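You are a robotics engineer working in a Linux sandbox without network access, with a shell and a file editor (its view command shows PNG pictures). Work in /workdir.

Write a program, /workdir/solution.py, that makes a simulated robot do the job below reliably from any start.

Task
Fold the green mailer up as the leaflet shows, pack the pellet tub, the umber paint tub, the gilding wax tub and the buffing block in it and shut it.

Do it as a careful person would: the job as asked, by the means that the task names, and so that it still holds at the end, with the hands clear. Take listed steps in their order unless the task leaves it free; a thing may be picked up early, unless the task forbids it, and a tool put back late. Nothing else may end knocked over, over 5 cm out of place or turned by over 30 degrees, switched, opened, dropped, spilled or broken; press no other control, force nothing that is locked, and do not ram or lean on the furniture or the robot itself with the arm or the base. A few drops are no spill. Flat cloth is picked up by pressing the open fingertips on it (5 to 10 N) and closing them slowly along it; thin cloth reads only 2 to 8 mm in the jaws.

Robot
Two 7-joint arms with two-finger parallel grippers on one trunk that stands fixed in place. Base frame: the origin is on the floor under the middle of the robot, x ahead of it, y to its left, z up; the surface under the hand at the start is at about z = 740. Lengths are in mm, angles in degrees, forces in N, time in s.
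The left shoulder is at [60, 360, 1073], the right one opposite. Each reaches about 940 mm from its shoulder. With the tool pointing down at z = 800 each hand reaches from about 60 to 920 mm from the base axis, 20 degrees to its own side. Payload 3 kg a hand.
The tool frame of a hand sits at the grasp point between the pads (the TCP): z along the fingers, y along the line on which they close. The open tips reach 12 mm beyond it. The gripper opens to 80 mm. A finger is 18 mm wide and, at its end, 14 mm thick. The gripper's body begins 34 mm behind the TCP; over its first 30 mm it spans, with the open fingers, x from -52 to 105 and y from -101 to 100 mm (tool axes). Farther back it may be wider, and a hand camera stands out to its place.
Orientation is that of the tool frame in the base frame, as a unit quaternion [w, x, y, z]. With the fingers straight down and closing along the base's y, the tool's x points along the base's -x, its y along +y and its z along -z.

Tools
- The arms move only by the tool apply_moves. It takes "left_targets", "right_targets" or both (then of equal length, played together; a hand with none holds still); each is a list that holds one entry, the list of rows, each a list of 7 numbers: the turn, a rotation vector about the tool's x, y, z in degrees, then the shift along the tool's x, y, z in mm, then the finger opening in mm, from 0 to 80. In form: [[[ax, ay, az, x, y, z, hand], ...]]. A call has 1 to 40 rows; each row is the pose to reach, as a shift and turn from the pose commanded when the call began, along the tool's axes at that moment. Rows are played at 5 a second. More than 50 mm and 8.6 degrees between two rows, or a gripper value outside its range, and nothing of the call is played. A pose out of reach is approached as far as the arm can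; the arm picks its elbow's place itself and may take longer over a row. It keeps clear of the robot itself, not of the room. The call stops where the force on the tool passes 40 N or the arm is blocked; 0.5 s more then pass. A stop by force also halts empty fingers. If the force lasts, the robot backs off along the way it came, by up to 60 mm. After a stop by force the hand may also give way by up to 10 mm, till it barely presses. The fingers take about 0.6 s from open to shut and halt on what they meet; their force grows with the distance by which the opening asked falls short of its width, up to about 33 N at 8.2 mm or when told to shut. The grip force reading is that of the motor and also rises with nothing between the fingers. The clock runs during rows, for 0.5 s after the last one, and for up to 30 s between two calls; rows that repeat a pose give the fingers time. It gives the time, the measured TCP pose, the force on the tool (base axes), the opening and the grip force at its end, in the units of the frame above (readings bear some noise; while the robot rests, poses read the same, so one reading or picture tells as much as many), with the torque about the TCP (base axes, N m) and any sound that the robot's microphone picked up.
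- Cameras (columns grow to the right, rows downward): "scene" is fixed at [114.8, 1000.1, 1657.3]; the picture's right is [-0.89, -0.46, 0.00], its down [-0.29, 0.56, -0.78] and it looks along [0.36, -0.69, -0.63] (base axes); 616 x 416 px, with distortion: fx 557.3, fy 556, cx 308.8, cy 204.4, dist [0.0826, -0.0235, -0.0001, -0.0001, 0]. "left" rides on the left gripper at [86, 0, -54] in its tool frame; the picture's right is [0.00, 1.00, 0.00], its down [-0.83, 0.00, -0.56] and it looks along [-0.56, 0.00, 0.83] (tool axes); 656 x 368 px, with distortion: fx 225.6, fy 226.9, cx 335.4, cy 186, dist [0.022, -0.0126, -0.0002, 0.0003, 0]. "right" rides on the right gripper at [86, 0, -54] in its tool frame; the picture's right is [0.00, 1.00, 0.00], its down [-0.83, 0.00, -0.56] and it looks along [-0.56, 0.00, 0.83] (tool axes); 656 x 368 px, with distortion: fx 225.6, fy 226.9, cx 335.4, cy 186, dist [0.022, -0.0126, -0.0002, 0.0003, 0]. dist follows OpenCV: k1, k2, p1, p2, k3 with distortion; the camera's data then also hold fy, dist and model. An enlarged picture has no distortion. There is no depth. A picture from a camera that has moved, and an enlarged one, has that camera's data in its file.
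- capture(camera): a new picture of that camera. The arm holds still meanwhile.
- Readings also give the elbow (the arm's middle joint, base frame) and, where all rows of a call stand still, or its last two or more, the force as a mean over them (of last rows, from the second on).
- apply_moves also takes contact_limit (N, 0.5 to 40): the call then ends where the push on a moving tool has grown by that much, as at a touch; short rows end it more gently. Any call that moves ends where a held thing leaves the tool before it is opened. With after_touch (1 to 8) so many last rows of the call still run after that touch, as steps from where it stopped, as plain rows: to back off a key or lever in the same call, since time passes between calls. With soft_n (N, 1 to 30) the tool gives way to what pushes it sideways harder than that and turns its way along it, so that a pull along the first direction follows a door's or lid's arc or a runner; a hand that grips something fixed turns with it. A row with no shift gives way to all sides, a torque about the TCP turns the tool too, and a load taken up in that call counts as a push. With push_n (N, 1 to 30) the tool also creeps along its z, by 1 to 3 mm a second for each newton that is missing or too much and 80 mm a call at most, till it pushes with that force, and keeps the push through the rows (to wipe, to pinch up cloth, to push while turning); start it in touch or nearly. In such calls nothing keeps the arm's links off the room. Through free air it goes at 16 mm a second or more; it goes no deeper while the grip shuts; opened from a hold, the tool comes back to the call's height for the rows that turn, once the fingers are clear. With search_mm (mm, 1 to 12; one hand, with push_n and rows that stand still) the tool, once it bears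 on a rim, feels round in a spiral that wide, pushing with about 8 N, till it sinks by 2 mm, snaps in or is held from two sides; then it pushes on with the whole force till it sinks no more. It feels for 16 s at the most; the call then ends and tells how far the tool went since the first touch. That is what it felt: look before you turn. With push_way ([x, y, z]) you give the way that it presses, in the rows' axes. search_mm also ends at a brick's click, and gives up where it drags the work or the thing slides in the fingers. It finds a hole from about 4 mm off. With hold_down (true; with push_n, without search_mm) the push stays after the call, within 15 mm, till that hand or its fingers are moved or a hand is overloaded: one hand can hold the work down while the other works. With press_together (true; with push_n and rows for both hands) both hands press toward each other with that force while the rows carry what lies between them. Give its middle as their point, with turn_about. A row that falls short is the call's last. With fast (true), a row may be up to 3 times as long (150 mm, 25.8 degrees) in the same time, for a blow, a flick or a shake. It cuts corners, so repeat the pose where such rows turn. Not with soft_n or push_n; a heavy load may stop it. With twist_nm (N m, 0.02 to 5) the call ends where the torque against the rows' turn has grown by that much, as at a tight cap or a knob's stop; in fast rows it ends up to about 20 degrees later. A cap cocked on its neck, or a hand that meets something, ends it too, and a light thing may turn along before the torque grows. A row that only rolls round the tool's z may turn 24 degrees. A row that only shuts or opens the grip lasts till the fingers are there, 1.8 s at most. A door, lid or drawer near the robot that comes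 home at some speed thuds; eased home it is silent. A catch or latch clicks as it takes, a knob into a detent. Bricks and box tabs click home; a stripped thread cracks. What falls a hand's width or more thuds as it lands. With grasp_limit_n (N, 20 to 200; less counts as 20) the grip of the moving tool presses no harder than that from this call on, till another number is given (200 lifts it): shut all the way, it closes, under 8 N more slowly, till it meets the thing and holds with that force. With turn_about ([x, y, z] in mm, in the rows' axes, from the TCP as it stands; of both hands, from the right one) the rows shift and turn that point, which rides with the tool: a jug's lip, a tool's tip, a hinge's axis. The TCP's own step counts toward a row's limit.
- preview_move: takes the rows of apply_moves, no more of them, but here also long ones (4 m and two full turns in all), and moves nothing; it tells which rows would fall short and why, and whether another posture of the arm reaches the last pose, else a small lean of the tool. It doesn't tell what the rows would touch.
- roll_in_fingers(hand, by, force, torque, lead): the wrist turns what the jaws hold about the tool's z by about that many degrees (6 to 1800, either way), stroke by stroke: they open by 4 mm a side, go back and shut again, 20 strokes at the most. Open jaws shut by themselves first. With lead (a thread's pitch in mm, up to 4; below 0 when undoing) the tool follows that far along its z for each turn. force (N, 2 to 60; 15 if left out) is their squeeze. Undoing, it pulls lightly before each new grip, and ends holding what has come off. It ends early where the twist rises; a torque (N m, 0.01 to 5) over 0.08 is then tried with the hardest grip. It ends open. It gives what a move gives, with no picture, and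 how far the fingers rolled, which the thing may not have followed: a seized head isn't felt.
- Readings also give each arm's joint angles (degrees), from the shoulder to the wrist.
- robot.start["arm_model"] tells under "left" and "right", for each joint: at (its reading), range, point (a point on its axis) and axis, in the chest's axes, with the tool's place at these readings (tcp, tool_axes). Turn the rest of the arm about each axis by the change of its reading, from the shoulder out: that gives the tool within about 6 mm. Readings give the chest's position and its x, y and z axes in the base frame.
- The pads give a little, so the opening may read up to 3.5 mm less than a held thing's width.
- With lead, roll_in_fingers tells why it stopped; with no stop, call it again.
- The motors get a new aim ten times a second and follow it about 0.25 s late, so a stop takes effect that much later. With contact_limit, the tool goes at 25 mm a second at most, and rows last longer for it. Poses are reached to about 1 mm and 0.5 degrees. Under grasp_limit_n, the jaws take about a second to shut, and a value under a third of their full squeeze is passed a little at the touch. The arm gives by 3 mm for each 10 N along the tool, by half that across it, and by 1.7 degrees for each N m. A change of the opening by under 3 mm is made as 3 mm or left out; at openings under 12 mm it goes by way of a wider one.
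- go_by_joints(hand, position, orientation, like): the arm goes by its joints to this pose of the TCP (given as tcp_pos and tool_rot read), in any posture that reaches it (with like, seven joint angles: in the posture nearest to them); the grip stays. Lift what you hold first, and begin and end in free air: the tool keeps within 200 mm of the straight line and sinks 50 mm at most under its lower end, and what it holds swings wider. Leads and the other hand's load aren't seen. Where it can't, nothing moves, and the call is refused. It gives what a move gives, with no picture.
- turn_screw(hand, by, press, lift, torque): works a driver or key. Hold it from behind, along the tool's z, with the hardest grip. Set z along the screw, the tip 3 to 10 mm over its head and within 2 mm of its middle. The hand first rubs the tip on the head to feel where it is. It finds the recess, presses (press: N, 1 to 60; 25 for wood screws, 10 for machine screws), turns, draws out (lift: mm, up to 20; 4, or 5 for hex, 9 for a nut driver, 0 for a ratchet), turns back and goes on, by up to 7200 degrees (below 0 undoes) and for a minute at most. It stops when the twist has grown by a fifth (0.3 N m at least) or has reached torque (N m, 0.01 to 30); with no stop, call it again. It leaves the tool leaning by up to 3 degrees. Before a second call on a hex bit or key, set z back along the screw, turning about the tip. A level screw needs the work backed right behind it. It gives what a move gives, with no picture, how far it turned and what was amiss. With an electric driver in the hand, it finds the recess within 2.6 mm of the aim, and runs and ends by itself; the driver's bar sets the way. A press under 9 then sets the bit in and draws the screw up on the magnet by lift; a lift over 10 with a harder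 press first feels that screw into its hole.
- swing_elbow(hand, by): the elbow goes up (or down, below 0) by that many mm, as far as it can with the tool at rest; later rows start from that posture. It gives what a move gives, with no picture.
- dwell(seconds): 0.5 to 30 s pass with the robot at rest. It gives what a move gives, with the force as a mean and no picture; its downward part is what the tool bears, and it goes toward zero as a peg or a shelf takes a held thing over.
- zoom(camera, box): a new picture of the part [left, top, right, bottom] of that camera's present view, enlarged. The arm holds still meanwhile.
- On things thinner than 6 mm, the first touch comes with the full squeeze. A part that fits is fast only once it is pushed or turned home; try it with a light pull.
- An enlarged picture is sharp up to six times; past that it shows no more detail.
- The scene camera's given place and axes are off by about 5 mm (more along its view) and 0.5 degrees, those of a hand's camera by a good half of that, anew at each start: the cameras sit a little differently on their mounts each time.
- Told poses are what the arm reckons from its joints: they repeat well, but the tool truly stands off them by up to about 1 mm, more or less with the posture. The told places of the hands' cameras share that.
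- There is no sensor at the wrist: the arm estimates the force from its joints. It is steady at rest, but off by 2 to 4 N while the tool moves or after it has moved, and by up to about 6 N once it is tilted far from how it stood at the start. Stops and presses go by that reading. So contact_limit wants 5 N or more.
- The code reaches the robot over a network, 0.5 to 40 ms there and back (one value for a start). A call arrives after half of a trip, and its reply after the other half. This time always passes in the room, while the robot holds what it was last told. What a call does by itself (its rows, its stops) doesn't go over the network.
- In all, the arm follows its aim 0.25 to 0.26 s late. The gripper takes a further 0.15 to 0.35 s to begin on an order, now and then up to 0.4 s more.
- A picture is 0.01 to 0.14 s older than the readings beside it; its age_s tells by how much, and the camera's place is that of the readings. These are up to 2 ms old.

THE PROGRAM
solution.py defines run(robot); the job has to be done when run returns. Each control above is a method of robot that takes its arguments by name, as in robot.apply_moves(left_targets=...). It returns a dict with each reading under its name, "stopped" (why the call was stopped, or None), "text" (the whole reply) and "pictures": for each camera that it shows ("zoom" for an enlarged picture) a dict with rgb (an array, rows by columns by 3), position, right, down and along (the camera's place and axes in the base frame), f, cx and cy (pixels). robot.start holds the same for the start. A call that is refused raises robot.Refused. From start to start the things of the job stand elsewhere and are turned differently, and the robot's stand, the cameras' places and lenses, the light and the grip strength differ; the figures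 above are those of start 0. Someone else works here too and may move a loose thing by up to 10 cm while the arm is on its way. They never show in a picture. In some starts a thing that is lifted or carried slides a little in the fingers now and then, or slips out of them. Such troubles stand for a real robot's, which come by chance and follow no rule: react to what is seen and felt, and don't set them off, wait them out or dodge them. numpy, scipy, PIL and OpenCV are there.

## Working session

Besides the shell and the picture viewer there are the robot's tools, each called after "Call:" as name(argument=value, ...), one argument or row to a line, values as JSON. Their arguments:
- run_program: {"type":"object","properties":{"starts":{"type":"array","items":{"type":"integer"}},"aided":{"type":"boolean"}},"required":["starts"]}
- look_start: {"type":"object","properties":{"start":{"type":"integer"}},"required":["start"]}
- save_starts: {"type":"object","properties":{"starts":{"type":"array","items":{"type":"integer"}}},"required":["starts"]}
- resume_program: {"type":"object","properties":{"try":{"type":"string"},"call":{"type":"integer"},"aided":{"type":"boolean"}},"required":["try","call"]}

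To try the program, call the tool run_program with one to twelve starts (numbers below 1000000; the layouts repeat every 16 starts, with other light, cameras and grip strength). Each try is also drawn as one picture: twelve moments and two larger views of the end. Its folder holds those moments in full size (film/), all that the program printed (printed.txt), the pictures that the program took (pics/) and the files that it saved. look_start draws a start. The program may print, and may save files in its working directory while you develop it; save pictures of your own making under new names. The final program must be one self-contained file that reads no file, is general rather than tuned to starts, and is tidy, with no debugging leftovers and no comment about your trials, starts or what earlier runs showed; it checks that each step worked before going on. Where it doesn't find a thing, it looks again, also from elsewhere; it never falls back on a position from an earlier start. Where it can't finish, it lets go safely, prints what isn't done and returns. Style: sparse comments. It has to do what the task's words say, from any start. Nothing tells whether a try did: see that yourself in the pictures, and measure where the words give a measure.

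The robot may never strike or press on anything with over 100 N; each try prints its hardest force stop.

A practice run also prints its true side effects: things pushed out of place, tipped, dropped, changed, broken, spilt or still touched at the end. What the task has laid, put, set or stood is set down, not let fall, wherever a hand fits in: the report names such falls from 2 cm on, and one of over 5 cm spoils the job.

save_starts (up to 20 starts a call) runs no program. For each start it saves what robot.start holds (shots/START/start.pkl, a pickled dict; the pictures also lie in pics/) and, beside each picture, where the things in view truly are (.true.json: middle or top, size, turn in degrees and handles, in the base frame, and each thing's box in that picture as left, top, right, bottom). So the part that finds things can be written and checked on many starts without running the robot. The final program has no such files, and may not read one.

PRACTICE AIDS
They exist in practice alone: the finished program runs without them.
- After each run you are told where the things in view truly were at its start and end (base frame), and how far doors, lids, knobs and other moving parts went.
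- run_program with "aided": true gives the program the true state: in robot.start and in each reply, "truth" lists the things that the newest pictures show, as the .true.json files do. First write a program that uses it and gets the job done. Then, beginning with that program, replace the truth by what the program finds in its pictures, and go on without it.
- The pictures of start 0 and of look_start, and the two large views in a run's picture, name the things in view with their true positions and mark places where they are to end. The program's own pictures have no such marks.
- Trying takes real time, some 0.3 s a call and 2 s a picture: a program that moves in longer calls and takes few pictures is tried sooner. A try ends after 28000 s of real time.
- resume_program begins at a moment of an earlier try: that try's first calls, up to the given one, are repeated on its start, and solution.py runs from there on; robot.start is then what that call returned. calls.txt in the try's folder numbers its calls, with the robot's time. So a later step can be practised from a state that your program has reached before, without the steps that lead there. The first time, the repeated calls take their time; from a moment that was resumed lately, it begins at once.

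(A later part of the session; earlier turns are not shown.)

```bash
cd /workdir && grep -E "EYE|THINGS|BOARD|HEIGHT" runs/071_start12/log.txt | cut -c1-220; echo; grep -E "EYE|THINGS|BOARD|HEIGHT" runs/071_start0/log.txt | cut -c1-220;  echo; awk '/hold_ears/{f=1} f' runs/071_start12/log.txt | cut -c1-260 | head -60
```

```text
BOARD True [681.0,175.8] [230.0,353.0] bench [527.0,175.8] z 749.4 true [680.0,175.0,744.0] mounts [0.2,0.4,6.4,-0.2,0.4,0.2] [2.3,1.7,1.9,-0.1,-0.1,0.1]
12 THINGS pel 0.95 [0.0,-2.3,0.4] wax 0.86 [2.0,-1.5,0.4] pai 0.91 [0.7,-1.8,0.4] buf 0.89 [-6.5,0.1,0.4]
15 EYE True 0.96 at[619.3,158.0,19.8] err[1.3,1.0,-0.2]
HEIGHT -0.4 -> 749.0
25 EYE True 0.96 at[532.3,176.6,0.7] err[0.3,-0.4,-0.3]
HEIGHT -0.0 -> 749.0
35 EYE True 0.96 at[531.1,176.2,0.5] err[0.1,0.2,0.5]
47 EYE True 0.95 at[533.5,175.5,0.8] err[1.5,0.5,-0.2] FW=75/75
69 EYE True 0.94 at[531.0,175.2,1.4] err[2.0,0.2,0.4] BW=80/78 FW=75/75
83 EYE True 0.93 at[531.8,173.4,1.4] err[0.8,-0.6,0.4] BW=75/74 FW=75/75 LBE=76/76 LFE=79/79
98 EYE True 0.93 at[533.4,176.6,1.4] err[0.4,-0.4,0.4] BW=75/74 FW=75/75 LBE=74/76 LFE=78/79 RBE=77/77 RFE=80/81
115 EYE True 0.92 at[535.4,178.5,1.5] err[1.4,-0.5,-0.5] BW=73/72 FW=75/75 LBE=72/76 LFE=77/79 RBE=77/88 RFE=81/81 ROW=47/46
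118 EYE True 0.87 at[536.3,179.5,0.9] err[1.3,1.5,-0.1] BW=83/83 FW=84/85 LBE=74/76 LFE=77/78 RBE=78/88 RFE=80/81 ROW=41/46
147 EYE True 0.93 at[539.7,171.4,1.6] err[1.7,-0.6,0.6] BW=79/80 FW=75/83 LBE=67/66 LFE=76/63 RBE=78/78 RFE=81/81 RIW=49/66 ROW=50/51 RWT=54/47
150 EYE True 0.89 at[538.8,172.4,1.6] err[1.8,0.4,-0.4] BW=82/82 FW=73/73 LBE=63/65 LFE=75/63 RBE=78/78 RFE=80/81 RIW=54/66 ROW=47/51 RWT=64/47
156 EYE True 0.93 at[539.7,169.7,1.0] err[1.7,-0.3,-0.0] BW=79/79 FW=73/73 LBE=60/65 LFE=72/63 RBE=77/77 RFE=80/81 RIW=64/66 ROW=48/49 RWT=53/47
171 EYE True 0.93 at[541.6,167.0,1.0] err[1.6,0.0,-0.0] BW=73/75 FW=75/75 LBE=75/76 LFE=78/80 RBE=75/77 RFE=80/81 RIW=71/67 ROW=44/45 RWT=44/45
174 EYE True 0.89 at[542.2,167.9,0.5] err[2.2,0.9,-0.5] BW=84/83 FW=83/86 LBE=75/76 LFE=78/79 RBE=75/77 RFE=80/81 RIW=77/67 ROW=41/45 RWT=42/45
187 EYE True 0.93 at[543.1,166.2,0.3] err[1.1,0.2,0.3] BW=79/83 FW=75/86 LBE=71/74 LFE=78/77 RBE=74/77 RFE=81/81 RIW=81/67 ROW=39/41 RWT=41/48
190 EYE True 0.88 at[543.9,167.2,-0.2] err[1.9,1.2,-0.2] BW=86/86 FW=87/87 LBE=70/74 LFE=77/78 RBE=74/77 RFE=81/81 RIW=82/67 ROW=38/41 RWT=42/48
204 EYE True 0.93 at[544.9,166.1,-0.3] err[1.9,0.1,-0.3] BW=79/86 FW=75/87 LBE=68/72 LFE=77/76 RBE=73/77 RFE=82/81 RIW=87/67 ROW=40/41 RWT=40/48

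BOARD True [627.2,149.8] [230.4,350.7] bench [478.8,149.0] z 749.1 true None mounts [0.6,1.7,5.8,-0.4,-0.2,-0.3] [0.6,3.9,-0.6,0.1,0.1,0.2]
12 THINGS pel 0.96 [-1.3,-0.1,0.1] buf 0.87 [-3.6,-2.0,0.1] pai 0.90 [4.8,-2.4,-2.4]
15 THINGS 
18 THINGS wax 0.89 [-0.5,0.9,0.1]
20 THINGS wax 0.94 [3.3,-0.7,0.1]
31 THINGS pel 0.96 [-0.5,-0.3,0.1] buf 0.87 [-4.7,-1.8,0.1] pai 0.90 [3.2,-1.8,-2.1] wax 0.94 [0.1,-0.2,0.1]
34 EYE True 0.96 at[536.3,149.2,0.4] err[0.3,0.2,0.4]
HEIGHT 0.4 -> 749.4
44 EYE True 0.96 at[481.8,148.7,0.9] err[-1.2,0.7,-0.1]
57 EYE True 0.95 at[483.9,148.2,1.2] err[-0.1,0.2,0.2] FW=75/75
79 EYE True 0.93 at[479.2,147.6,1.7] err[0.2,0.6,-0.3] BW=79/78 FW=75/75
86 EYE True 0.93 at[520.3,148.6,0.3] err[0.3,0.6,0.3] BW=70/71 FW=75/75
100 EYE True 0.92 at[520.9,146.6,0.5] err[0.9,0.6,0.5] BW=74/74 FW=75/75 LBE=79/78 LFE=80/82
114 EYE True 0.93 at[519.0,148.1,0.5] err[0.0,1.1,0.5] BW=73/73 FW=75/75 LBE=82/78 LFE=83/82 RBE=81/80 RFE=79/80
131 EYE True 0.92 at[517.1,150.2,0.5] err[0.1,1.2,0.5] BW=72/72 FW=75/75 LBE=80/78 LFE=84/82 RBE=82/80 RFE=79/80 ROW=47/46
134 EYE True 0.84 at[517.9,151.3,0.2] err[0.9,2.3,0.2] BW=80/80 FW=83/85 LBE=82/77 LFE=84/80 RBE=82/80 RFE=78/80 ROW=45/46
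162 EYE True 0.93 at[519.5,144.5,1.1] err[0.5,1.5,0.1] BW=78/78 FW=75/82 LBE=77/66 LFE=83/66 RBE=81/80 RFE=78/80 RIW=66/70 ROW=50/50 RWT=44/37
165 EYE True 0.89 at[520.7,144.3,1.1] err[1.7,1.3,0.1] BW=76/76 FW=74/76 LBE=73/66 LFE=81/65 RBE=81/80 RFE=78/80 RIW=69/70 ROW=48/50 RWT=36/37
170 EYE True 0.91 at[520.8,142.6,0.6] err[0.8,0.6,0.6] BW=76/76 FW=74/75 LBE=68/66 LFE=81/66 RBE=82/80 RFE=78/80 RIW=78/70 ROW=49/50 RWT=39/37
185 EYE True 0.93 at[521.9,142.9,1.1] err[0.9,0.9,0.1] BW=71/73 FW=74/75 LBE=82/79 LFE=81/82 RBE=83/80 RFE=78/80 RIW=83/70 ROW=43/46 RWT=37/37
188 EYE True 0.86 at[523.8,143.3,0.6] err[1.8,2.3,-0.4] BW=85/84 FW=83/86 LBE=82/79 LFE=81/82 RBE=84/80 RFE=78/80 RIW=85/70 ROW=42/46 RWT=37/37
201 EYE True 0.92 at[523.9,142.1,0.5] err[0.9,0.1,0.5] BW=79/84 FW=74/86 LBE=79/77 LFE=81/81 RBE=83/80 RFE=77/80 RIW=87/70 ROW=43/44 RWT=36/37
204 EYE True 0.86 at[525.0,143.1,0.3] err[2.0,2.1,0.3] BW=86/86 FW=89/88 LBE=79/78 LFE=82/81 RBE=83/80 RFE=79/80 RIW=87/70 ROW=40/44 RWT=39/37
218 EYE True 0.91 at[525.8,140.1,-0.6] err[1.8,1.1,0.4] BW=79/86 FW=74/88 LBE=79/76 LFE=82/81 RBE=84/80 RFE=78/80 RIW=91/70 ROW=41/43 RWT=37/37

116 hold_ears:842 M[-1,0,1] y-0 l[1,90,76]F[-1,-4,-1]w76
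117 hold_ears:847 M[0,0,1] y-0 BW=83 FW=85 l[1,90,64]F[-1,-4,10]w45
118 EYE True 0.87 at[536.3,179.5,0.9] err[1.3,1.5,-0.1] BW=83/83 FW=84/85 LBE=74/76 LFE=77/78 RBE=78/88 RFE=80/81 ROW=41/46
119 roll_side_wall:868 M[0,0,1] y-0 ROW=41 l[1,90,64]F[-1,-4,10]w45 r[-5,-216,36]F[2,0,1]w50
120 roll_side_wall:869 M[0,0,2] y-0 RFE=89 RIW=3 ROW=84 RWT=4 l[1,90,64]F[-1,-3,9]w45 r[-5,-144,94]F[0,-3,1]w50
121 roll_side_wall:870 M[0,0,1] y-0 RBE=90 RIW=15 ROW=90 RWT=75 l[0,90,64]F[-1,-4,8]w45 r[-5,-79,63]F[0,-2,3]w50
122 roll_side_wall:871 M[0,0,1] y-0 LBE=75 RIW=56 RWT=88 l[1,90,64]F[-2,-3,8]w45 r[-5,-87,21]F[1,-1,4]w50
123 roll_side_wall:872 M[0,1,1] y-0 RIW=77 l[1,90,64]F[-1,-3,7]w45 r[-6,-90,19]F[0,2,2]w21
124 click_side_wall:879 M[2,-2,1] y1 LBE=72 LFE=72 RIW=111 RWT=69 l[1,90,63]F[0,-3,8]w46 r[-1,-97,20]F[-1,-4,6]w9
125 click_side_wall:880 M[2,-2,1] y1 l[1,90,63]F[0,-3,8]w46 r[-1,-97,20]F[-1,-4,6]w9
126 click_side_wall:881 M[2,-2,1] y1 l[1,90,63]F[-1,-3,8]w46 r[-1,-97,21]F[0,1,1]w20
127 click_side_wall:882 M[2,-2,1] y1 RIW=109 l[1,90,63]F[-1,-2,8]w46 r[-2,-95,22]F[1,-1,0]w20
128 click_side_wall:879 M[2,-1,2] y1 RIW=111 l[1,90,63]F[-1,-2,8]w45 r[-2,-96,19]F[0,-2,0]w9
129 click_side_wall:880 M[2,-1,1] y1 l[1,90,63]F[-1,-3,8]w46 r[-2,-96,18]F[1,-2,0]w9
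130 click_side_wall:881 M[2,-1,1] y1 RIW=102 l[1,90,63]F[-1,-3,8]w46 r[-2,-95,19]F[1,1,1]w20
131 click_side_wall:882 M[2,-1,1] y1 LFE=74 RIW=97 RWT=72 l[1,90,63]F[-1,-3,8]w46 r[-2,-94,22]F[2,0,0]w20
132 lock_side:1259 M[1,-2,1] y2 LFE=72 l[0,90,64]F[-1,-5,0]w50
133 click_side_wall:879 M[2,0,2] y-0 RIW=112 RWT=68 r[-2,-95,19]F[2,-1,2]w9
134 click_side_wall:880 M[3,0,1] y-0 r[-2,-95,19]F[2,-1,0]w9
135 click_side_wall:881 M[3,-3,1] y-0 RIW=100 r[-2,-95,19]F[1,-1,0]w20
136 click_side_wall:882 M[2,-3,3] y-0 t1 LFE=68 r[-2,-95,22]F[3,1,1]w20
137 click_side_wall:879 M[2,-1,2] y-0 LBE=69 RIW=113 r[-2,-95,19]F[2,-1,-1]w9
138 click_side_wall:880 M[2,-1,1] y-0 r[-2,-95,18]F[2,-2,4]w9
139 click_side_wall:881 M[2,-3,1] y-0 RIW=102 r[-2,-95,18]F[1,0,0]w20
140 click_side_wall:882 M[1,-6,4] y-0 t1 LBE=68 LFE=64 RIW=92 ROW=89 RWT=75 r[-2,-95,22]F[3,-2,0]w20
141 lock_side:1265 M[2,-7,1] y1 LBE=66 LFE=58 RBE=79 RFE=81 RIW=66 ROW=52 RWT=47 r[-3,-95,94]F[2,-1,-2]w30
142 lock_side:1268 M[2,-7,2] y-0 BW=80 FW=83 r[-40,-220,199]F[1,-1,0]w30
143 leave_level:853 M[2,-7,1] y-0 LFE=63 l[-50,240,219]F[1,1,-1]w50
144 look:1096 M[2,-7,1] y-0 l[-60,181,330]F[0,0,-1]w80 r[-60,-180,330]F[1,-2,0]w80 J[11,-26,-10,141,-5,64,-84][72,0,-31,116,0,65,-51]
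145 settle:156 M[2,-7,1] y-0 J[11,-26,-10,141,-5,64,-84][72,0,-31,116,0,65,-51]
147 EYE True 0.93 at[539.7,171.4,1.6] err[1.7,-0.6,0.6] BW=79/80 FW=75/83 LBE=67/66 LFE=76/63 RBE=78/78 RFE=81/81 RIW=49/66 ROW=50/51 RWT=54/47
148 hold_ears:842 M[-2,1,1] y-1 FW=76 l[0,89,76]F[0,-4,-2]w76
149 hold_ears:847 M[-3,1,1] y0 BW=82 FW=73 L=-0 l[0,90,63]F[-1,-4,5]w46
150 EYE True 0.89 at[538.8,172.4,1.6] err[1.8,0.4,-0.4] BW=82/82 FW=73/73 LBE=63/65 LFE=75/63 RBE=78/78 RFE=80/81 RIW=54/66 ROW=47/51 RWT=64/47
151 back_out:264 M[-3,1,1] y0 l[0,90,63]F[-1,-4,5]w46 r[-64,-173,330]F[3,-1,0]w80
152 back_out:265 M[-2,-1,1] y-1 BW=79 l[0,90,182]F[0,-4,-2]w46 r[-64,-173,330]F[1,-1,0]w80
153 look:1096 M[-2,-1,1] y-1 RBE=77 ROW=49 l[-60,180,330]F[0,0,-1]w80 r[-60,-180,330]F[0,-1,2]w80 J[-5,-24,6,141,3,64,-89][71,0,-31,116,0,65,-52]
154 settle:156 M[-2,-1,1] y-1 J[-5,-24,6,141,3,64,-89][71,0,-31,116,0,65,-52]
156 EYE True 0.93 at[539.7,169.7,1.0] err[1.7,-0.3,-0.0] BW=79/79 FW=73/73 LBE=60/65 LFE=72/63 RBE=77/77 RFE=80/81 RIW=64/66 ROW=48/49 RWT=53/47
157 pinch_front_wall:726 M[0,-3,2] y0 BW=75 FW=90 RFE=86 RIW=68 ROW=44 RWT=44 r[-59,-60,36]F[2,0,3]w3
158 fold_ears:797 M[0,-3,2] y0 l[-78,181,30]F[1,0,0]w80
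159 fold_ears:798 M[0,-3,2] y0 LFE=137 l[-22,118,31]F[1,0,0]w80
160 fold_ears:799 M[-1,-3,1] y0
161 fold_ears:800 M[0,-3,1] y0 LFE=80 l[-28,203,101]F[0,1,-1]w80
162 fold_ears:797 M[0,-3,2] y0 l[117,165,35]F[1,-2,0]w80
163 fold_ears:798 M[0,-3,2] y0 LBE=130 l[26,119,35]F[0,-1,0]w80
164 fold_ears:799 M[0,-3,2] y0
165 fold_ears:800 M[0,-3,2] y0 LBE=76 l[45,201,105]F[0,-1,1]w80
166 let_go:734 M[0,-3,1] y0 FW=75 RFE=81 r[-59,-60,36]F[2,-2,3]w44
167 let_go:735 M[0,-3,1] y0 r[-66,-60,106]F[1,-1,1]w44
168 look:1096 M[0,-3,1] y0 l[-61,180,330]F[0,0,-1]w80 r[-60,-180,330]F[3,-2,1]w80 J[-8,-24,8,141,4,63,-91][69,-1,-30,117,0,64,-51]
169 settle:156 M[0,-3,1] y0 J[-8,-24,8,141,4,63,-91][69,-1,-30,116,0,64,-51]
171 EYE True 0.93 at[541.6,167.0,1.0] err[1.6,0.0,-0.0] BW=73/75 FW=75/75 LBE=75/76 LFE=78/80 RBE=75/77 RFE=80/81 RIW=71/67 ROW=44/45 RWT=44/45
172 hold_ears:842 M[-2,0,1] y0 BW=72 l[0,90,77]F[-1,-4,-1]w76
173 hold_ears:847 M[-2,0,1] y0 BW=83 FW=86 l[1,90,64]F[-2,-4,10]w45
174 EYE True 0.89 at[542.2,167.9,0.5] err[2.2,0.9,-0.5] BW=84/83 FW=83/86 LBE=75/76 LFE=78/79 RBE=75/77 RFE=80/81 RIW=77/67 ROW=41/45 RWT=42/45
175 roll_side_wall:868 M[-2,0,1] y0 l[1,90,64]F[-1,-4,9]w45 r[-5,-218,36]F[0,-1,2]w50
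176 roll_side_wall:869 M[-2,0,1] y0 l[1,90,64]F[-1,-4,10]w45 r[-5,-143,94]F[2,0,0]w50
177 roll_side_wall:870 M[-2,0,1] y0 RBE=80 RWT=50 l[1,90,64]F[-1,-4,9]w45 r[-5,-79,61]F[1,-2,1]w50
178 roll_side_wall:871 M[-2,0,1] y0 r[-4,-78,61]F[2,-2,8]w50  >> stopped in row 6 (right hand): the force on the tool passed its limit at 49 N
```

```bash
cd /workdir && for r in 070_start15 070_start4 069_start13 069_start5 067_start6 071_start0; do echo $r; awk '/hold_ears/{f=1} f' runs/$r/log.txt | grep -v "^.* EYE" | cut -c1-200 | awk '/lock_side/{n++} n<1' | head -16; done
```

```text
070_start15
126 hold_ears:478 M[0,0,1] y0 l[-1,89,76]F[5,-2,1]w76
127 hold_ears:483 M[0,0,1] y0 BW=87 FW=88 LFE=81 l[0,90,63]F[4,-2,12]w45
129 roll_side_wall:504 M[0,0,1] y0 LBE=77 ROW=41 l[0,90,63]F[4,-2,11]w45 r[-5,-216,36]F[0,-1,2]w50
130 roll_side_wall:505 M[0,0,2] y0 RFE=89 RIW=3 ROW=84 RWT=4 l[0,90,63]F[4,-1,11]w45 r[-4,-143,95]F[1,-2,0]w50
131 roll_side_wall:506 M[0,0,1] y0 RBE=90 RIW=11 ROW=90 RWT=79 l[0,90,63]F[3,-2,12]w45 r[-5,-79,63]F[2,-3,2]w50
132 roll_side_wall:507 M[0,0,1] y0 RIW=43 RWT=99 l[0,90,63]F[3,-2,12]w45 r[-5,-86,22]F[1,2,2]w50
133 roll_side_wall:508 M[0,-1,2] y0 RIW=62 l[0,90,63]F[4,-2,11]w45 r[-6,-89,19]F[0,4,1]w24
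134 click_side_wall:515 M[1,-3,2] y1 t1 LBE=72 LFE=75 RIW=74 RWT=90 l[0,89,63]F[4,-2,11]w45 r[-3,-93,21]F[-2,1,3]w21
135 click_side_wall:516 M[2,-3,2] y1 RIW=88 RWT=79 l[0,90,63]F[4,-2,11]w45 r[-2,-94,20]F[0,0,4]w18
136 click_side_wall:517 M[2,-3,2] y1 LBE=71 LFE=73 RIW=84 ROW=89 RWT=81 l[0,90,63]F[3,-2,11]w45 r[-2,-94,20]F[0,2,1]w21
137 click_side_wall:518 M[2,-5,5] y1 t2 LOW=2 RIW=90 RWT=79 l[0,90,63]F[5,0,9]w45 r[-2,-95,23]F[0,-3,1]w18
138 click_side_wall:515 M[2,-4,3] y1 t1 RIW=93 RWT=77 l[0,90,63]F[5,-2,9]w45 r[-2,-95,20]F[-1,-4,2]w18
139 click_side_wall:516 M[1,-3,3] y1 t1 RIW=101 RWT=72 l[-1,90,63]F[4,-1,10]w45 r[-2,-96,19]F[-1,-5,2]w14
140 click_side_wall:517 M[1,-2,1] y1 RWT=77 l[0,90,63]F[5,-2,10]w45 r[-2,-96,19]F[0,1,1]w20
141 click_side_wall:518 M[1,-2,1] y1 RIW=99 RWT=80 l[-1,90,63]F[4,-2,10]w45 r[-2,-94,23]F[0,0,0]w20  >> heard: click,click
070_start4
127 hold_ears:478 M[0,-1,1] y0 l[1,91,76]F[0,0,0]w76
128 hold_ears:483 M[0,-1,1] y0 BW=85 FW=88 l[2,90,63]F[0,0,10]w46
130 roll_side_wall:504 M[0,-1,1] y0 ROW=41 l[2,90,63]F[0,1,10]w46 r[-5,-216,36]F[-2,1,-1]w50
131 roll_side_wall:505 M[0,-1,2] y0 RFE=89 RIW=3 ROW=85 RWT=4 l[1,90,63]F[0,0,10]w46 r[-4,-144,94]F[0,-2,-1]w50
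132 roll_side_wall:506 M[0,-1,1] y0 RBE=90 RIW=11 ROW=90 RWT=80 l[1,90,63]F[0,0,11]w46 r[-5,-79,61]F[-2,-2,0]w50
133 roll_side_wall:507 M[0,-1,1] y0 RIW=44 RWT=99 l[1,90,63]F[-1,0,10]w46 r[-5,-87,21]F[0,1,1]w50
134 roll_side_wall:508 M[0,-1,1] y0 RIW=63 l[1,90,63]F[0,0,10]w46 r[-5,-89,20]F[0,5,1]w24
135 click_side_wall:515 M[2,-2,1] y1 LBE=73 LFE=76 RIW=108 RWT=73 l[1,90,63]F[1,1,9]w46 r[-1,-97,21]F[-5,-6,7]w9
136 click_side_wall:516 M[2,-2,1] y1 RIW=101 RWT=80 l[1,90,63]F[1,1,9]w46 r[-1,-97,19]F[-2,-2,2]w9  >> heard: click,click
137 click_side_wall:517 M[2,-2,1] y1 l[1,90,63]F[1,1,9]w46 r[-1,-97,19]F[-2,1,-1]w20
138 click_side_wall:518 M[2,-2,1] y1 RIW=98 l[1,90,63]F[1,1,9]w46 r[-1,-95,22]F[0,1,-2]w20
069_start13
161 hold_ears:468 M[0,0,1] y0 l[-1,91,78]F[1,-2,-1]w76
162 hold_ears:473 M[0,0,1] y0 BW=83 FW=84 LBE=79 LFE=80 l[0,91,65]F[-1,-2,9]w46
164 roll_side_wall:494 M[0,0,1] y0 ROW=40 l[0,91,65]F[-1,-2,10]w46 r[-5,-218,36]F[-2,-2,3]w50
165 roll_side_wall:495 M[0,0,2] y0 RFE=88 RIW=3 ROW=84 RWT=4 l[0,91,65]F[0,-2,8]w46 r[-5,-143,94]F[-1,-3,2]w50
166 roll_side_wall:496 M[0,1,1] y0 RBE=90 RIW=12 ROW=90 RWT=78 l[0,91,65]F[-1,0,9]w46 r[-5,-79,62]F[-2,-3,4]w50
167 roll_side_wall:497 M[0,1,1] y0 RIW=58 RWT=88 r[-5,-87,21]F[0,-1,3]w50
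168 roll_side_wall:498 M[0,0,2] y0 RIW=80 ROW=89 RWT=86 l[0,91,64]F[1,-2,7]w46 r[-5,-90,19]F[0,2,1]w21
169 click_side_wall:505 M[2,-2,1] y1 LBE=74 LFE=73 RIW=111 RWT=69 l[0,91,64]F[1,0,7]w46 r[-1,-97,20]F[-1,-6,5]w9
170 click_side_wall:506 M[2,-2,1] y1 RIW=108 ROW=90 RWT=72 l[0,91,64]F[1,0,7]w46 r[-1,-97,19]F[-1,-6,5]w9
171 click_side_wall:507 M[2,-2,1] y1 l[0,91,64]F[1,0,7]w46 r[-2,-97,19]F[0,-1,1]w20
172 click_side_wall:508 M[2,-2,1] y1 RIW=99 RWT=80 r[-2,-96,22]F[1,-2,1]w20  >> heard: click,click
069_start5
118 hold_ears:468 M[0,0,1] y0 l[-1,91,76]F[3,0,1]w76
119 hold_ears:473 M[0,0,1] y0 BW=86 FW=88 l[-1,90,63]F[3,-1,14]w46
121 roll_side_wall:494 M[0,0,1] y0 ROW=43 l[-1,90,63]F[3,-3,12]w46 r[-5,-217,36]F[0,-1,1]w50
122 roll_side_wall:495 M[0,0,2] y0 RFE=89 ROW=85 RWT=3 l[-1,90,63]F[3,-3,12]w46 r[-4,-143,95]F[0,-2,1]w50
123 roll_side_wall:496 M[0,0,1] y0 RIW=11 ROW=90 RWT=80 l[-1,90,63]F[3,-3,12]w46 r[-4,-78,62]F[1,-2,3]w50
124 roll_side_wall:497 M[0,0,1] y0 RIW=44 RWT=99 l[-1,90,63]F[2,-2,12]w46 r[-5,-87,21]F[0,1,3]w50
125 roll_side_wall:498 M[1,0,1] y0 LBE=79 LFE=83 RIW=63 RWT=97 l[-1,90,63]F[2,-2,11]w46 r[-4,-89,20]F[0,5,3]w23
126 click_side_wall:505 M[3,-2,1] y1 LBE=72 LFE=74 RIW=107 RWT=73 l[-1,90,63]F[4,-2,8]w46 r[-1,-97,21]F[-2,-4,8]w9
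127 click_side_wall:506 M[3,-2,1] y1 RIW=100 RWT=81 l[-1,90,62]F[1,0,9]w46 r[-1,-97,19]F[0,-3,5]w9  >> heard: click,click
128 click_side_wall:507 M[3,-2,1] y1 l[-1,90,62]F[1,0,9]w46 r[-2,-97,19]F[1,0,2]w20
129 click_side_wall:508 M[3,-2,1] y1 RIW=97 RWT=83 l[-1,90,62]F[1,0,9]w46 r[-1,-95,22]F[0,1,-1]w20
067_start6
138 hold_ears:468 M[0,-1,1] y0 l[1,90,77]F[-4,6,-2]w76
139 hold_ears:473 M[0,-1,1] y0 BW=84 FW=87 l[2,90,64]F[-6,6,7]w45
140 roll_side_wall:494 M[0,-1,1] y0 ROW=43 l[2,89,64]F[-6,5,7]w45 r[-5,-217,36]F[-1,1,1]w50
141 roll_side_wall:495 M[0,-1,2] y0 RFE=89 RIW=3 ROW=85 RWT=4 l[3,90,64]F[-5,5,6]w45 r[-5,-143,94]F[0,0,0]w50
142 roll_side_wall:496 M[0,-1,1] y0 RBE=90 RIW=10 ROW=90 RWT=80 l[2,89,64]F[-6,5,7]w45 r[-5,-79,62]F[-2,-1,3]w50
143 roll_side_wall:497 M[0,-1,1] y0 RIW=47 RWT=94 l[2,89,64]F[-6,6,6]w45 r[-4,-86,22]F[-1,2,2]w50
144 roll_side_wall:498 M[0,0,1] y0 LBE=83 LFE=83 RIW=67 l[2,90,64]F[-6,5,7]w45 r[-4,-89,20]F[1,4,3]w23
145 click_side_wall:505 M[2,-1,1] y0 LBE=79 LFE=78 RIW=110 RWT=70 l[3,90,64]F[-6,5,5]w45 r[-2,-97,21]F[-2,-4,5]w9
146 click_side_wall:506 M[2,0,1] y0 RIW=100 RWT=81 l[2,90,64]F[-7,5,5]w45 r[-2,-96,18]F[1,-3,0]w9  >> heard: click,click
147 click_side_wall:507 M[2,0,1] y0 l[2,90,64]F[-6,5,5]w45 r[-1,-95,19]F[-1,0,0]w20
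148 click_side_wall:508 M[2,0,1] y0 l[2,90,64]F[-6,5,5]w45 r[-2,-95,21]F[0,1,1]w20
071_start0
132 hold_ears:842 M[0,-1,1] y-1 l[-2,90,77]F[0,0,-1]w76
133 hold_ears:847 M[0,-1,1] y-1 BW=80 FW=85 LBE=77 l[-1,90,64]F[1,0,10]w45
135 roll_side_wall:868 M[0,-1,1] y-1 ROW=44 l[-1,90,64]F[1,0,10]w45 r[-6,-216,35]F[2,-2,1]w50
136 roll_side_wall:869 M[0,-1,2] y-1 RFE=89 RIW=3 ROW=85 RWT=4 l[-1,90,64]F[1,1,10]w45 r[-5,-143,94]F[-1,-2,2]w50
137 roll_side_wall:870 M[0,-1,1] y-1 RBE=96 RFE=96 RIW=21 ROW=91 RWT=70 l[-2,90,63]F[0,1,9]w45 r[-5,-78,62]F[-1,-2,4]w50
138 roll_side_wall:871 M[0,-1,1] y-1 RBE=92 RFE=90 RIW=75 l[-2,90,64]F[0,1,11]w44 r[-5,-86,22]F[0,1,3]w50
139 roll_side_wall:872 M[0,0,1] y-1 RBE=89 RIW=98 ROW=89 RWT=66 l[-2,90,64]F[-1,0,11]w45 r[-5,-90,19]F[0,3,0]w22
140 click_side_wall:879 M[2,-1,2] y0 LFE=79 RIW=114 l[-2,89,64]F[-1,1,10]w45 r[-2,-97,19]F[-1,-3,1]w9
141 click_side_wall:880 M[2,-1,2] y0 l[-2,89,64]F[-1,1,10]w45 r[-2,-96,18]F[0,-3,0]w9
142 click_side_wall:881 M[2,-1,1] y0 RIW=108 RWT=60 l[-1,89,64]F[-1,1,10]w45 r[-2,-94,19]F[0,2,0]w20
143 click_side_wall:882 M[2,-1,1] y0 RIW=104 RWT=64 l[-1,89,63]F[0,0,9]w45 r[-2,-94,21]F[0,1,0]w20
144 click_side_wall:879 M[2,-1,2] y0 RIW=116 l[-1,89,64]F[1,0,9]w45 r[-2,-96,19]F[-1,-2,0]w9
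145 click_side_wall:880 M[2,0,2] y0 l[-1,89,64]F[1,0,9]w45 r[-2,-96,18]F[-1,-3,-1]w9
146 click_side_wall:881 M[2,0,1] y0 RIW=110 RWT=60 l[-1,89,64]F[1,0,9]w45 r[-2,-94,19]F[0,2,1]w20
147 click_side_wall:882 M[2,-1,2] y0 RIW=106 RWT=63 l[-1,89,64]F[1,-2,9]w45 r[-2,-94,22]F[-2,1,0]w20
```

```bash
cd /workdir && ls && wc -l dev2/*.py && cat dev2/a_geo.py dev2/b_arms.py
```

```text
__pycache__
dev
dev2
dev2_truth_backup
dev_ctx5_backup
log.txt
mk.sh
mk2.sh
mont.py
pics
res.py
runs
shots
solution.py
start0
tmp.py
tmp_geo.py
tmp_mont.py
  114 dev2/a_geo.py
  152 dev2/b_arms.py
  405 dev2/c_eyes.py
   54 dev2/c_truth.py
  330 dev2/d_steps.py
   11 dev2/dat.py
  385 dev2/e_job.py
   41 dev2/probe.py
    2 dev2/q_state.py
    9 dev2/r_resume.py
   23 dev2/vt.py
    6 dev2/x1.py
   15 dev2/x2.py
   69 dev2/z_dev.py
 1616 total
"""Folds the green mailer, packs the three tubs and the block in it and shuts it.

Places are given in the mailer's frame: the origin lies on the board under the middle of
the mailer's floor, x points to the lid, y to the left and z up (mm and degrees).
"""
import functools
import re

import cv2
import numpy as np
from scipy.optimize import least_squares
from scipy.spatial.transform import Rotation

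LEFT, RIGHT = 1, -1
SIDES = (LEFT, RIGHT)
HAND = {LEFT: 'left', RIGHT: 'right'}
X, Y, Z = np.eye(3)
DOWN = np.diag([-1.0, 1.0, -1.0])

# The end of the fingers in the tool frame: its middle, its camera-side edge, its far edge.
TIP, TOE, HEEL = (0, 0, 12), (9, 0, 12), (-9, 0, 12)


class Snag(Exception):
    """A move was stopped or fell short."""


class Unfinished(Exception):
    """A step could not be done."""


def turn(axis, degrees):
    return cv2.Rodrigues(np.asarray(axis, float) * np.radians(degrees))[0]


def pose(point=(0, 0, 0), rotation=np.eye(3)):
    result = np.eye(4)
    result[:3, :3], result[:3, 3] = rotation, point
    return result


def flat(x, y, angle, z=0.0):
    return pose((x, y, z), turn(Z, angle))


def heading(frame):
    return np.degrees(np.arctan2(frame[1, 0], frame[0, 0]))


def wrap(angle, period=360):
    return (angle + period / 2) % period - period / 2


def way(angle):
    return np.array([np.cos(np.radians(angle)), np.sin(np.radians(angle))])


def apply(frame, points):
    points = np.asarray(points, float)
    return points @ frame[:3, :points.shape[-1]].T + frame[:3, 3]


def shifted(place, x=0, y=0, z=0):
    return pose((x, y, z)) @ place


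def hinge(point, axis, degrees):
    rotation = turn(axis, degrees)
    return pose(point - rotation @ point, rotation)


def grid(xs, ys):
    return np.array([(x, y) for x in xs for y in ys], float)


def rectangle(x0, x1, y0, y1):
    return np.array([(x0, y0), (x1, y0), (x1, y1), (x0, y1)], float)


def room(points, outlines):
    """For each point, its distance from the nearest of the convex outlines; below 0 inside."""
    hulls = [cv2.convexHull(np.float32(outline)[:, :2].copy()) for outline in outlines]
    return np.array([min((-cv2.pointPolygonTest(hull, (float(x), float(y)), True) for hull in hulls), default=999.0)
                     for x, y in np.asarray(points)[:, :2]])


def at(point, yaw=0, lean=0, tilt=0, part=TIP, side=LEFT):
    """The tool pose that puts `part` of the hand at `point`, mirrored for side=RIGHT.

    At yaw 0 the camera is toward -x. The hand leans toward its camera and tilts toward its y.
    """
    mirror = np.array([1, side, 1])
    rotation = turn(Z, side * yaw) @ DOWN @ turn(Y, -lean) @ turn(X, side * tilt)
    return pose(mirror * point - rotation @ (mirror * part), rotation)


def apart(a, b):
    angle = np.linalg.norm(cv2.Rodrigues(a[:3, :3].T @ b[:3, :3])[0])
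    return np.linalg.norm(a[:3, 3] - b[:3, 3]), np.degrees(angle)


def swing_and_yaw(side, place):
    axis = np.cross(-Z, place[:3, 2])
    sine = np.linalg.norm(axis)
    swing = axis / max(sine, 1e-9) * np.arctan2(sine, -place[2, 2])
    x = Rotation.from_rotvec(-swing).apply(place[:3, 0])
    middle = -45 * side
    return np.append(np.degrees(swing[:2]), wrap(np.degrees(np.arctan2(-x[1], -x[0])) - middle) + middle)


def between(side, a, b, share):
    """A pose between two others, turning the way round that the wrist's range allows."""
    sx, sy, yaw = swing_and_yaw(side, a) * (1 - share) + swing_and_yaw(side, b) * share
    return pose(a[:3, 3] * (1 - share) + b[:3, 3] * share, turn((sx, sy, 0), 1) @ turn(Z, yaw) @ DOWN)


class Arms:
    """Plays paths given in `frame`. A waypoint is a pose or (pose, opening); None keeps the pose."""

    def __init__(self, robot):
        self.robot, self.reply = robot, robot.start
        self.frame = np.eye(4)
        self.sent = {side: self.measured(side) for side in SIDES}
        self.goal = {side: (self.sent[side], min(80.0, self.opening(side))) for side in SIDES}
        self.trail = []
        self.heard = ''

    def measured(self, side):
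        w, x, y, z = self.reply[HAND[side] + '_tool_rot']
        return pose(self.reply[HAND[side] + '_tcp_pos'], Rotation.from_quat([x, y, z, w]).as_matrix())

    def place(self, side):
        return np.linalg.inv(self.frame) @ self.measured(side)

    def tip(self, side):
        return apply(self.place(side), TIP)

    def force(self, side):
        return self.frame[:3, :3].T @ self.reply[HAND[side] + '_contact_force']

    def opening(self, side):
        return float(self.reply[HAND[side] + '_grip_width'])

    def reaches(self, side, place):
        """Whether the hand can stand upright at that place and be lifted from there."""
        return 315 < np.linalg.norm((self.frame @ place)[:2, 3] - (60, 360 * side)) < 778

    def settle(self):
        """In free air: brings the elbows back up and drops what stops have added to the aims."""
        for side in SIDES:
            place = self.goal[side][0]
            if abs(self.reply[HAND[side] + '_joint angles'][2]) > 25:
                x, y, z, w = Rotation.from_matrix(place[:3, :3]).as_quat().tolist()
                swing = -side * np.degrees(np.arctan2(place[1, 3] - 360 * side, place[0, 3] - 60))
                try:
                    self.reply = self.robot.go_by_joints(
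                        hand=HAND[side], position=place[:3, 3].tolist(), orientation=[w, x, y, z],
                        like=[float(swing), -20, 0, 135, 0, 65, float(swing) - 90])
                    self.sent[side] = place
                except self.robot.Refused as refusal:
                    print(refusal)
            if max(apart(self.sent[side], self.measured(side)) / np.array([1.6, 0.9])) > 1:
                self.sent[side] = self.measured(side)

    def dwell(self, seconds):
        self.reply = self.robot.dwell(seconds=seconds)

    def go(self, side, path, step=40, **options):
        return self.play(self.rows({side: path}, step), [side], **options)

    def both(self, left, right, step=40, **options):
        return self.play(self.rows({LEFT: left, RIGHT: right}, step), SIDES, **options)

    def pair(self, side, own, other, **options):
        return self.both(*((own, other) if side == LEFT else (other, own)), **options)

    def grip(self, side, opening, **options):
        return self.go(side, [(None, opening)] * 3, **options)

    def rows(self, paths, step):
        rows, last = [], dict(self.goal)
        for index in range(max(map(len, paths.values()))):
            aim, count = dict(last), 1
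            for side, path in paths.items():
                if index < len(path):
                    place, opening = path[index] if isinstance(path[index], tuple) else (path[index], last[side][1])
                    aim[side] = (last[side][0] if place is None else self.frame @ place, opening)
                marks = [between(side, last[side][0], aim[side][0], k / 6) for k in range(7)]
                length, angle = 6 * np.max([apart(a, b) for a, b in zip(marks, marks[1:])], axis=0)
                count = max(count, int(np.ceil(max(length / step, angle / 8) - 1e-6)))
            for k in range(1, count + 1):
                rows.append({side: (between(side, last[side][0], aim[side][0], k / count), aim[side][1])
                             for side in SIDES})
            last = aim
        return rows

    def send(self, rows, sides, options):
        targets = {}
        for side in sides:
            inverse, lines = np.linalg.inv(self.sent[side]), []
            for row in rows:
                move = inverse @ row[side][0]
                angles = Rotation.from_matrix(move[:3, :3]).as_rotvec(degrees=True)
                lines.append([float(v) for v in (*angles, *move[:3, 3], row[side][1])])
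            targets[HAND[side] + '_targets'] = [lines]
        try:
            self.reply = self.robot.apply_moves(**targets, **options)
        except self.robot.Refused as refusal:
            raise Snag(str(refusal))
        self.heard += ' '.join(re.findall(r'heard:(.*)', self.reply['text']))

    def play(self, rows, sides, slack=8, **options):
        """Returns why a touch or a lost load ended the path. A first stop by force is tried again."""
        persist = True
        while rows:
            batch, before = rows[:40], self.goal
            self.send(batch, sides, options)
            why, text = self.reply['stopped'], self.reply['text']
            done = min([len(batch), *map(int, re.findall(r'(?:stopped in|out of reach[^:\n]*:) row (\d+)', text))])
            self.trail += [before] + batch[:done - 1]
            self.goal = batch[done - 1]
            forced = bool(why) and ('passed its limit' in why or 'blocked' in why)
            for side in SIDES:
                short = HAND[side] + ' hand out of reach' in text and self.lag(side) > 2
                if forced or (side in sides and (why or short)):
                    self.sent[side] = self.measured(side)
                elif side in sides:
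                    self.sent[side] = self.goal[side][0]
                if short and self.lag(side) > slack:
                    raise Snag('the %s hand cannot get there' % HAND[side])
            if why and not forced:
                self.goal = {side: (self.sent[side], self.goal[side][1]) for side in SIDES}
                return why
            rows = rows[done:]
            if forced:
                if not persist:
                    raise Snag(why)
                persist, sides = False, SIDES
                rows = self.lead_in(self.goal, 4) + rows
            elif rows:
                rows = self.lead_in(rows[0], 45) + rows[1:]

    def lag(self, side):
        return max(apart(self.measured(side), self.goal[side][0]))

    def lead_in(self, row, step):
        gaps = np.array([apart(self.sent[side], row[side][0]) for side in SIDES])
        count = max(1, int(np.ceil(max(gaps[:, 0].max() / step, gaps[:, 1].max() / 8.2))))
        return [{side: (between(side, self.sent[side], row[side][0], k / count), row[side][1]) for side in SIDES}
                for k in range(1, count + 1)]

    def mark(self):
        """From here on the hands can leave by opening and going up."""
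        self.trail = []

    def back_out(self):
        rows, self.trail = self.trail[::-1], []
        try:
            if rows:
                self.play(self.lead_in(rows[0], 10) + rows[1:], SIDES)
        except Snag:
            pass
        self.goal = {side: (self.sent[side], self.goal[side][1]) for side in SIDES}
        self.both(*[[(None, max(40.0, self.goal[side][1]))] * 4 for side in SIDES])
        self.both(*[[shifted(self.place(side), z=np.clip(240 - self.tip(side)[2], 0, 120))] for side in SIDES])
        self.mark()
```

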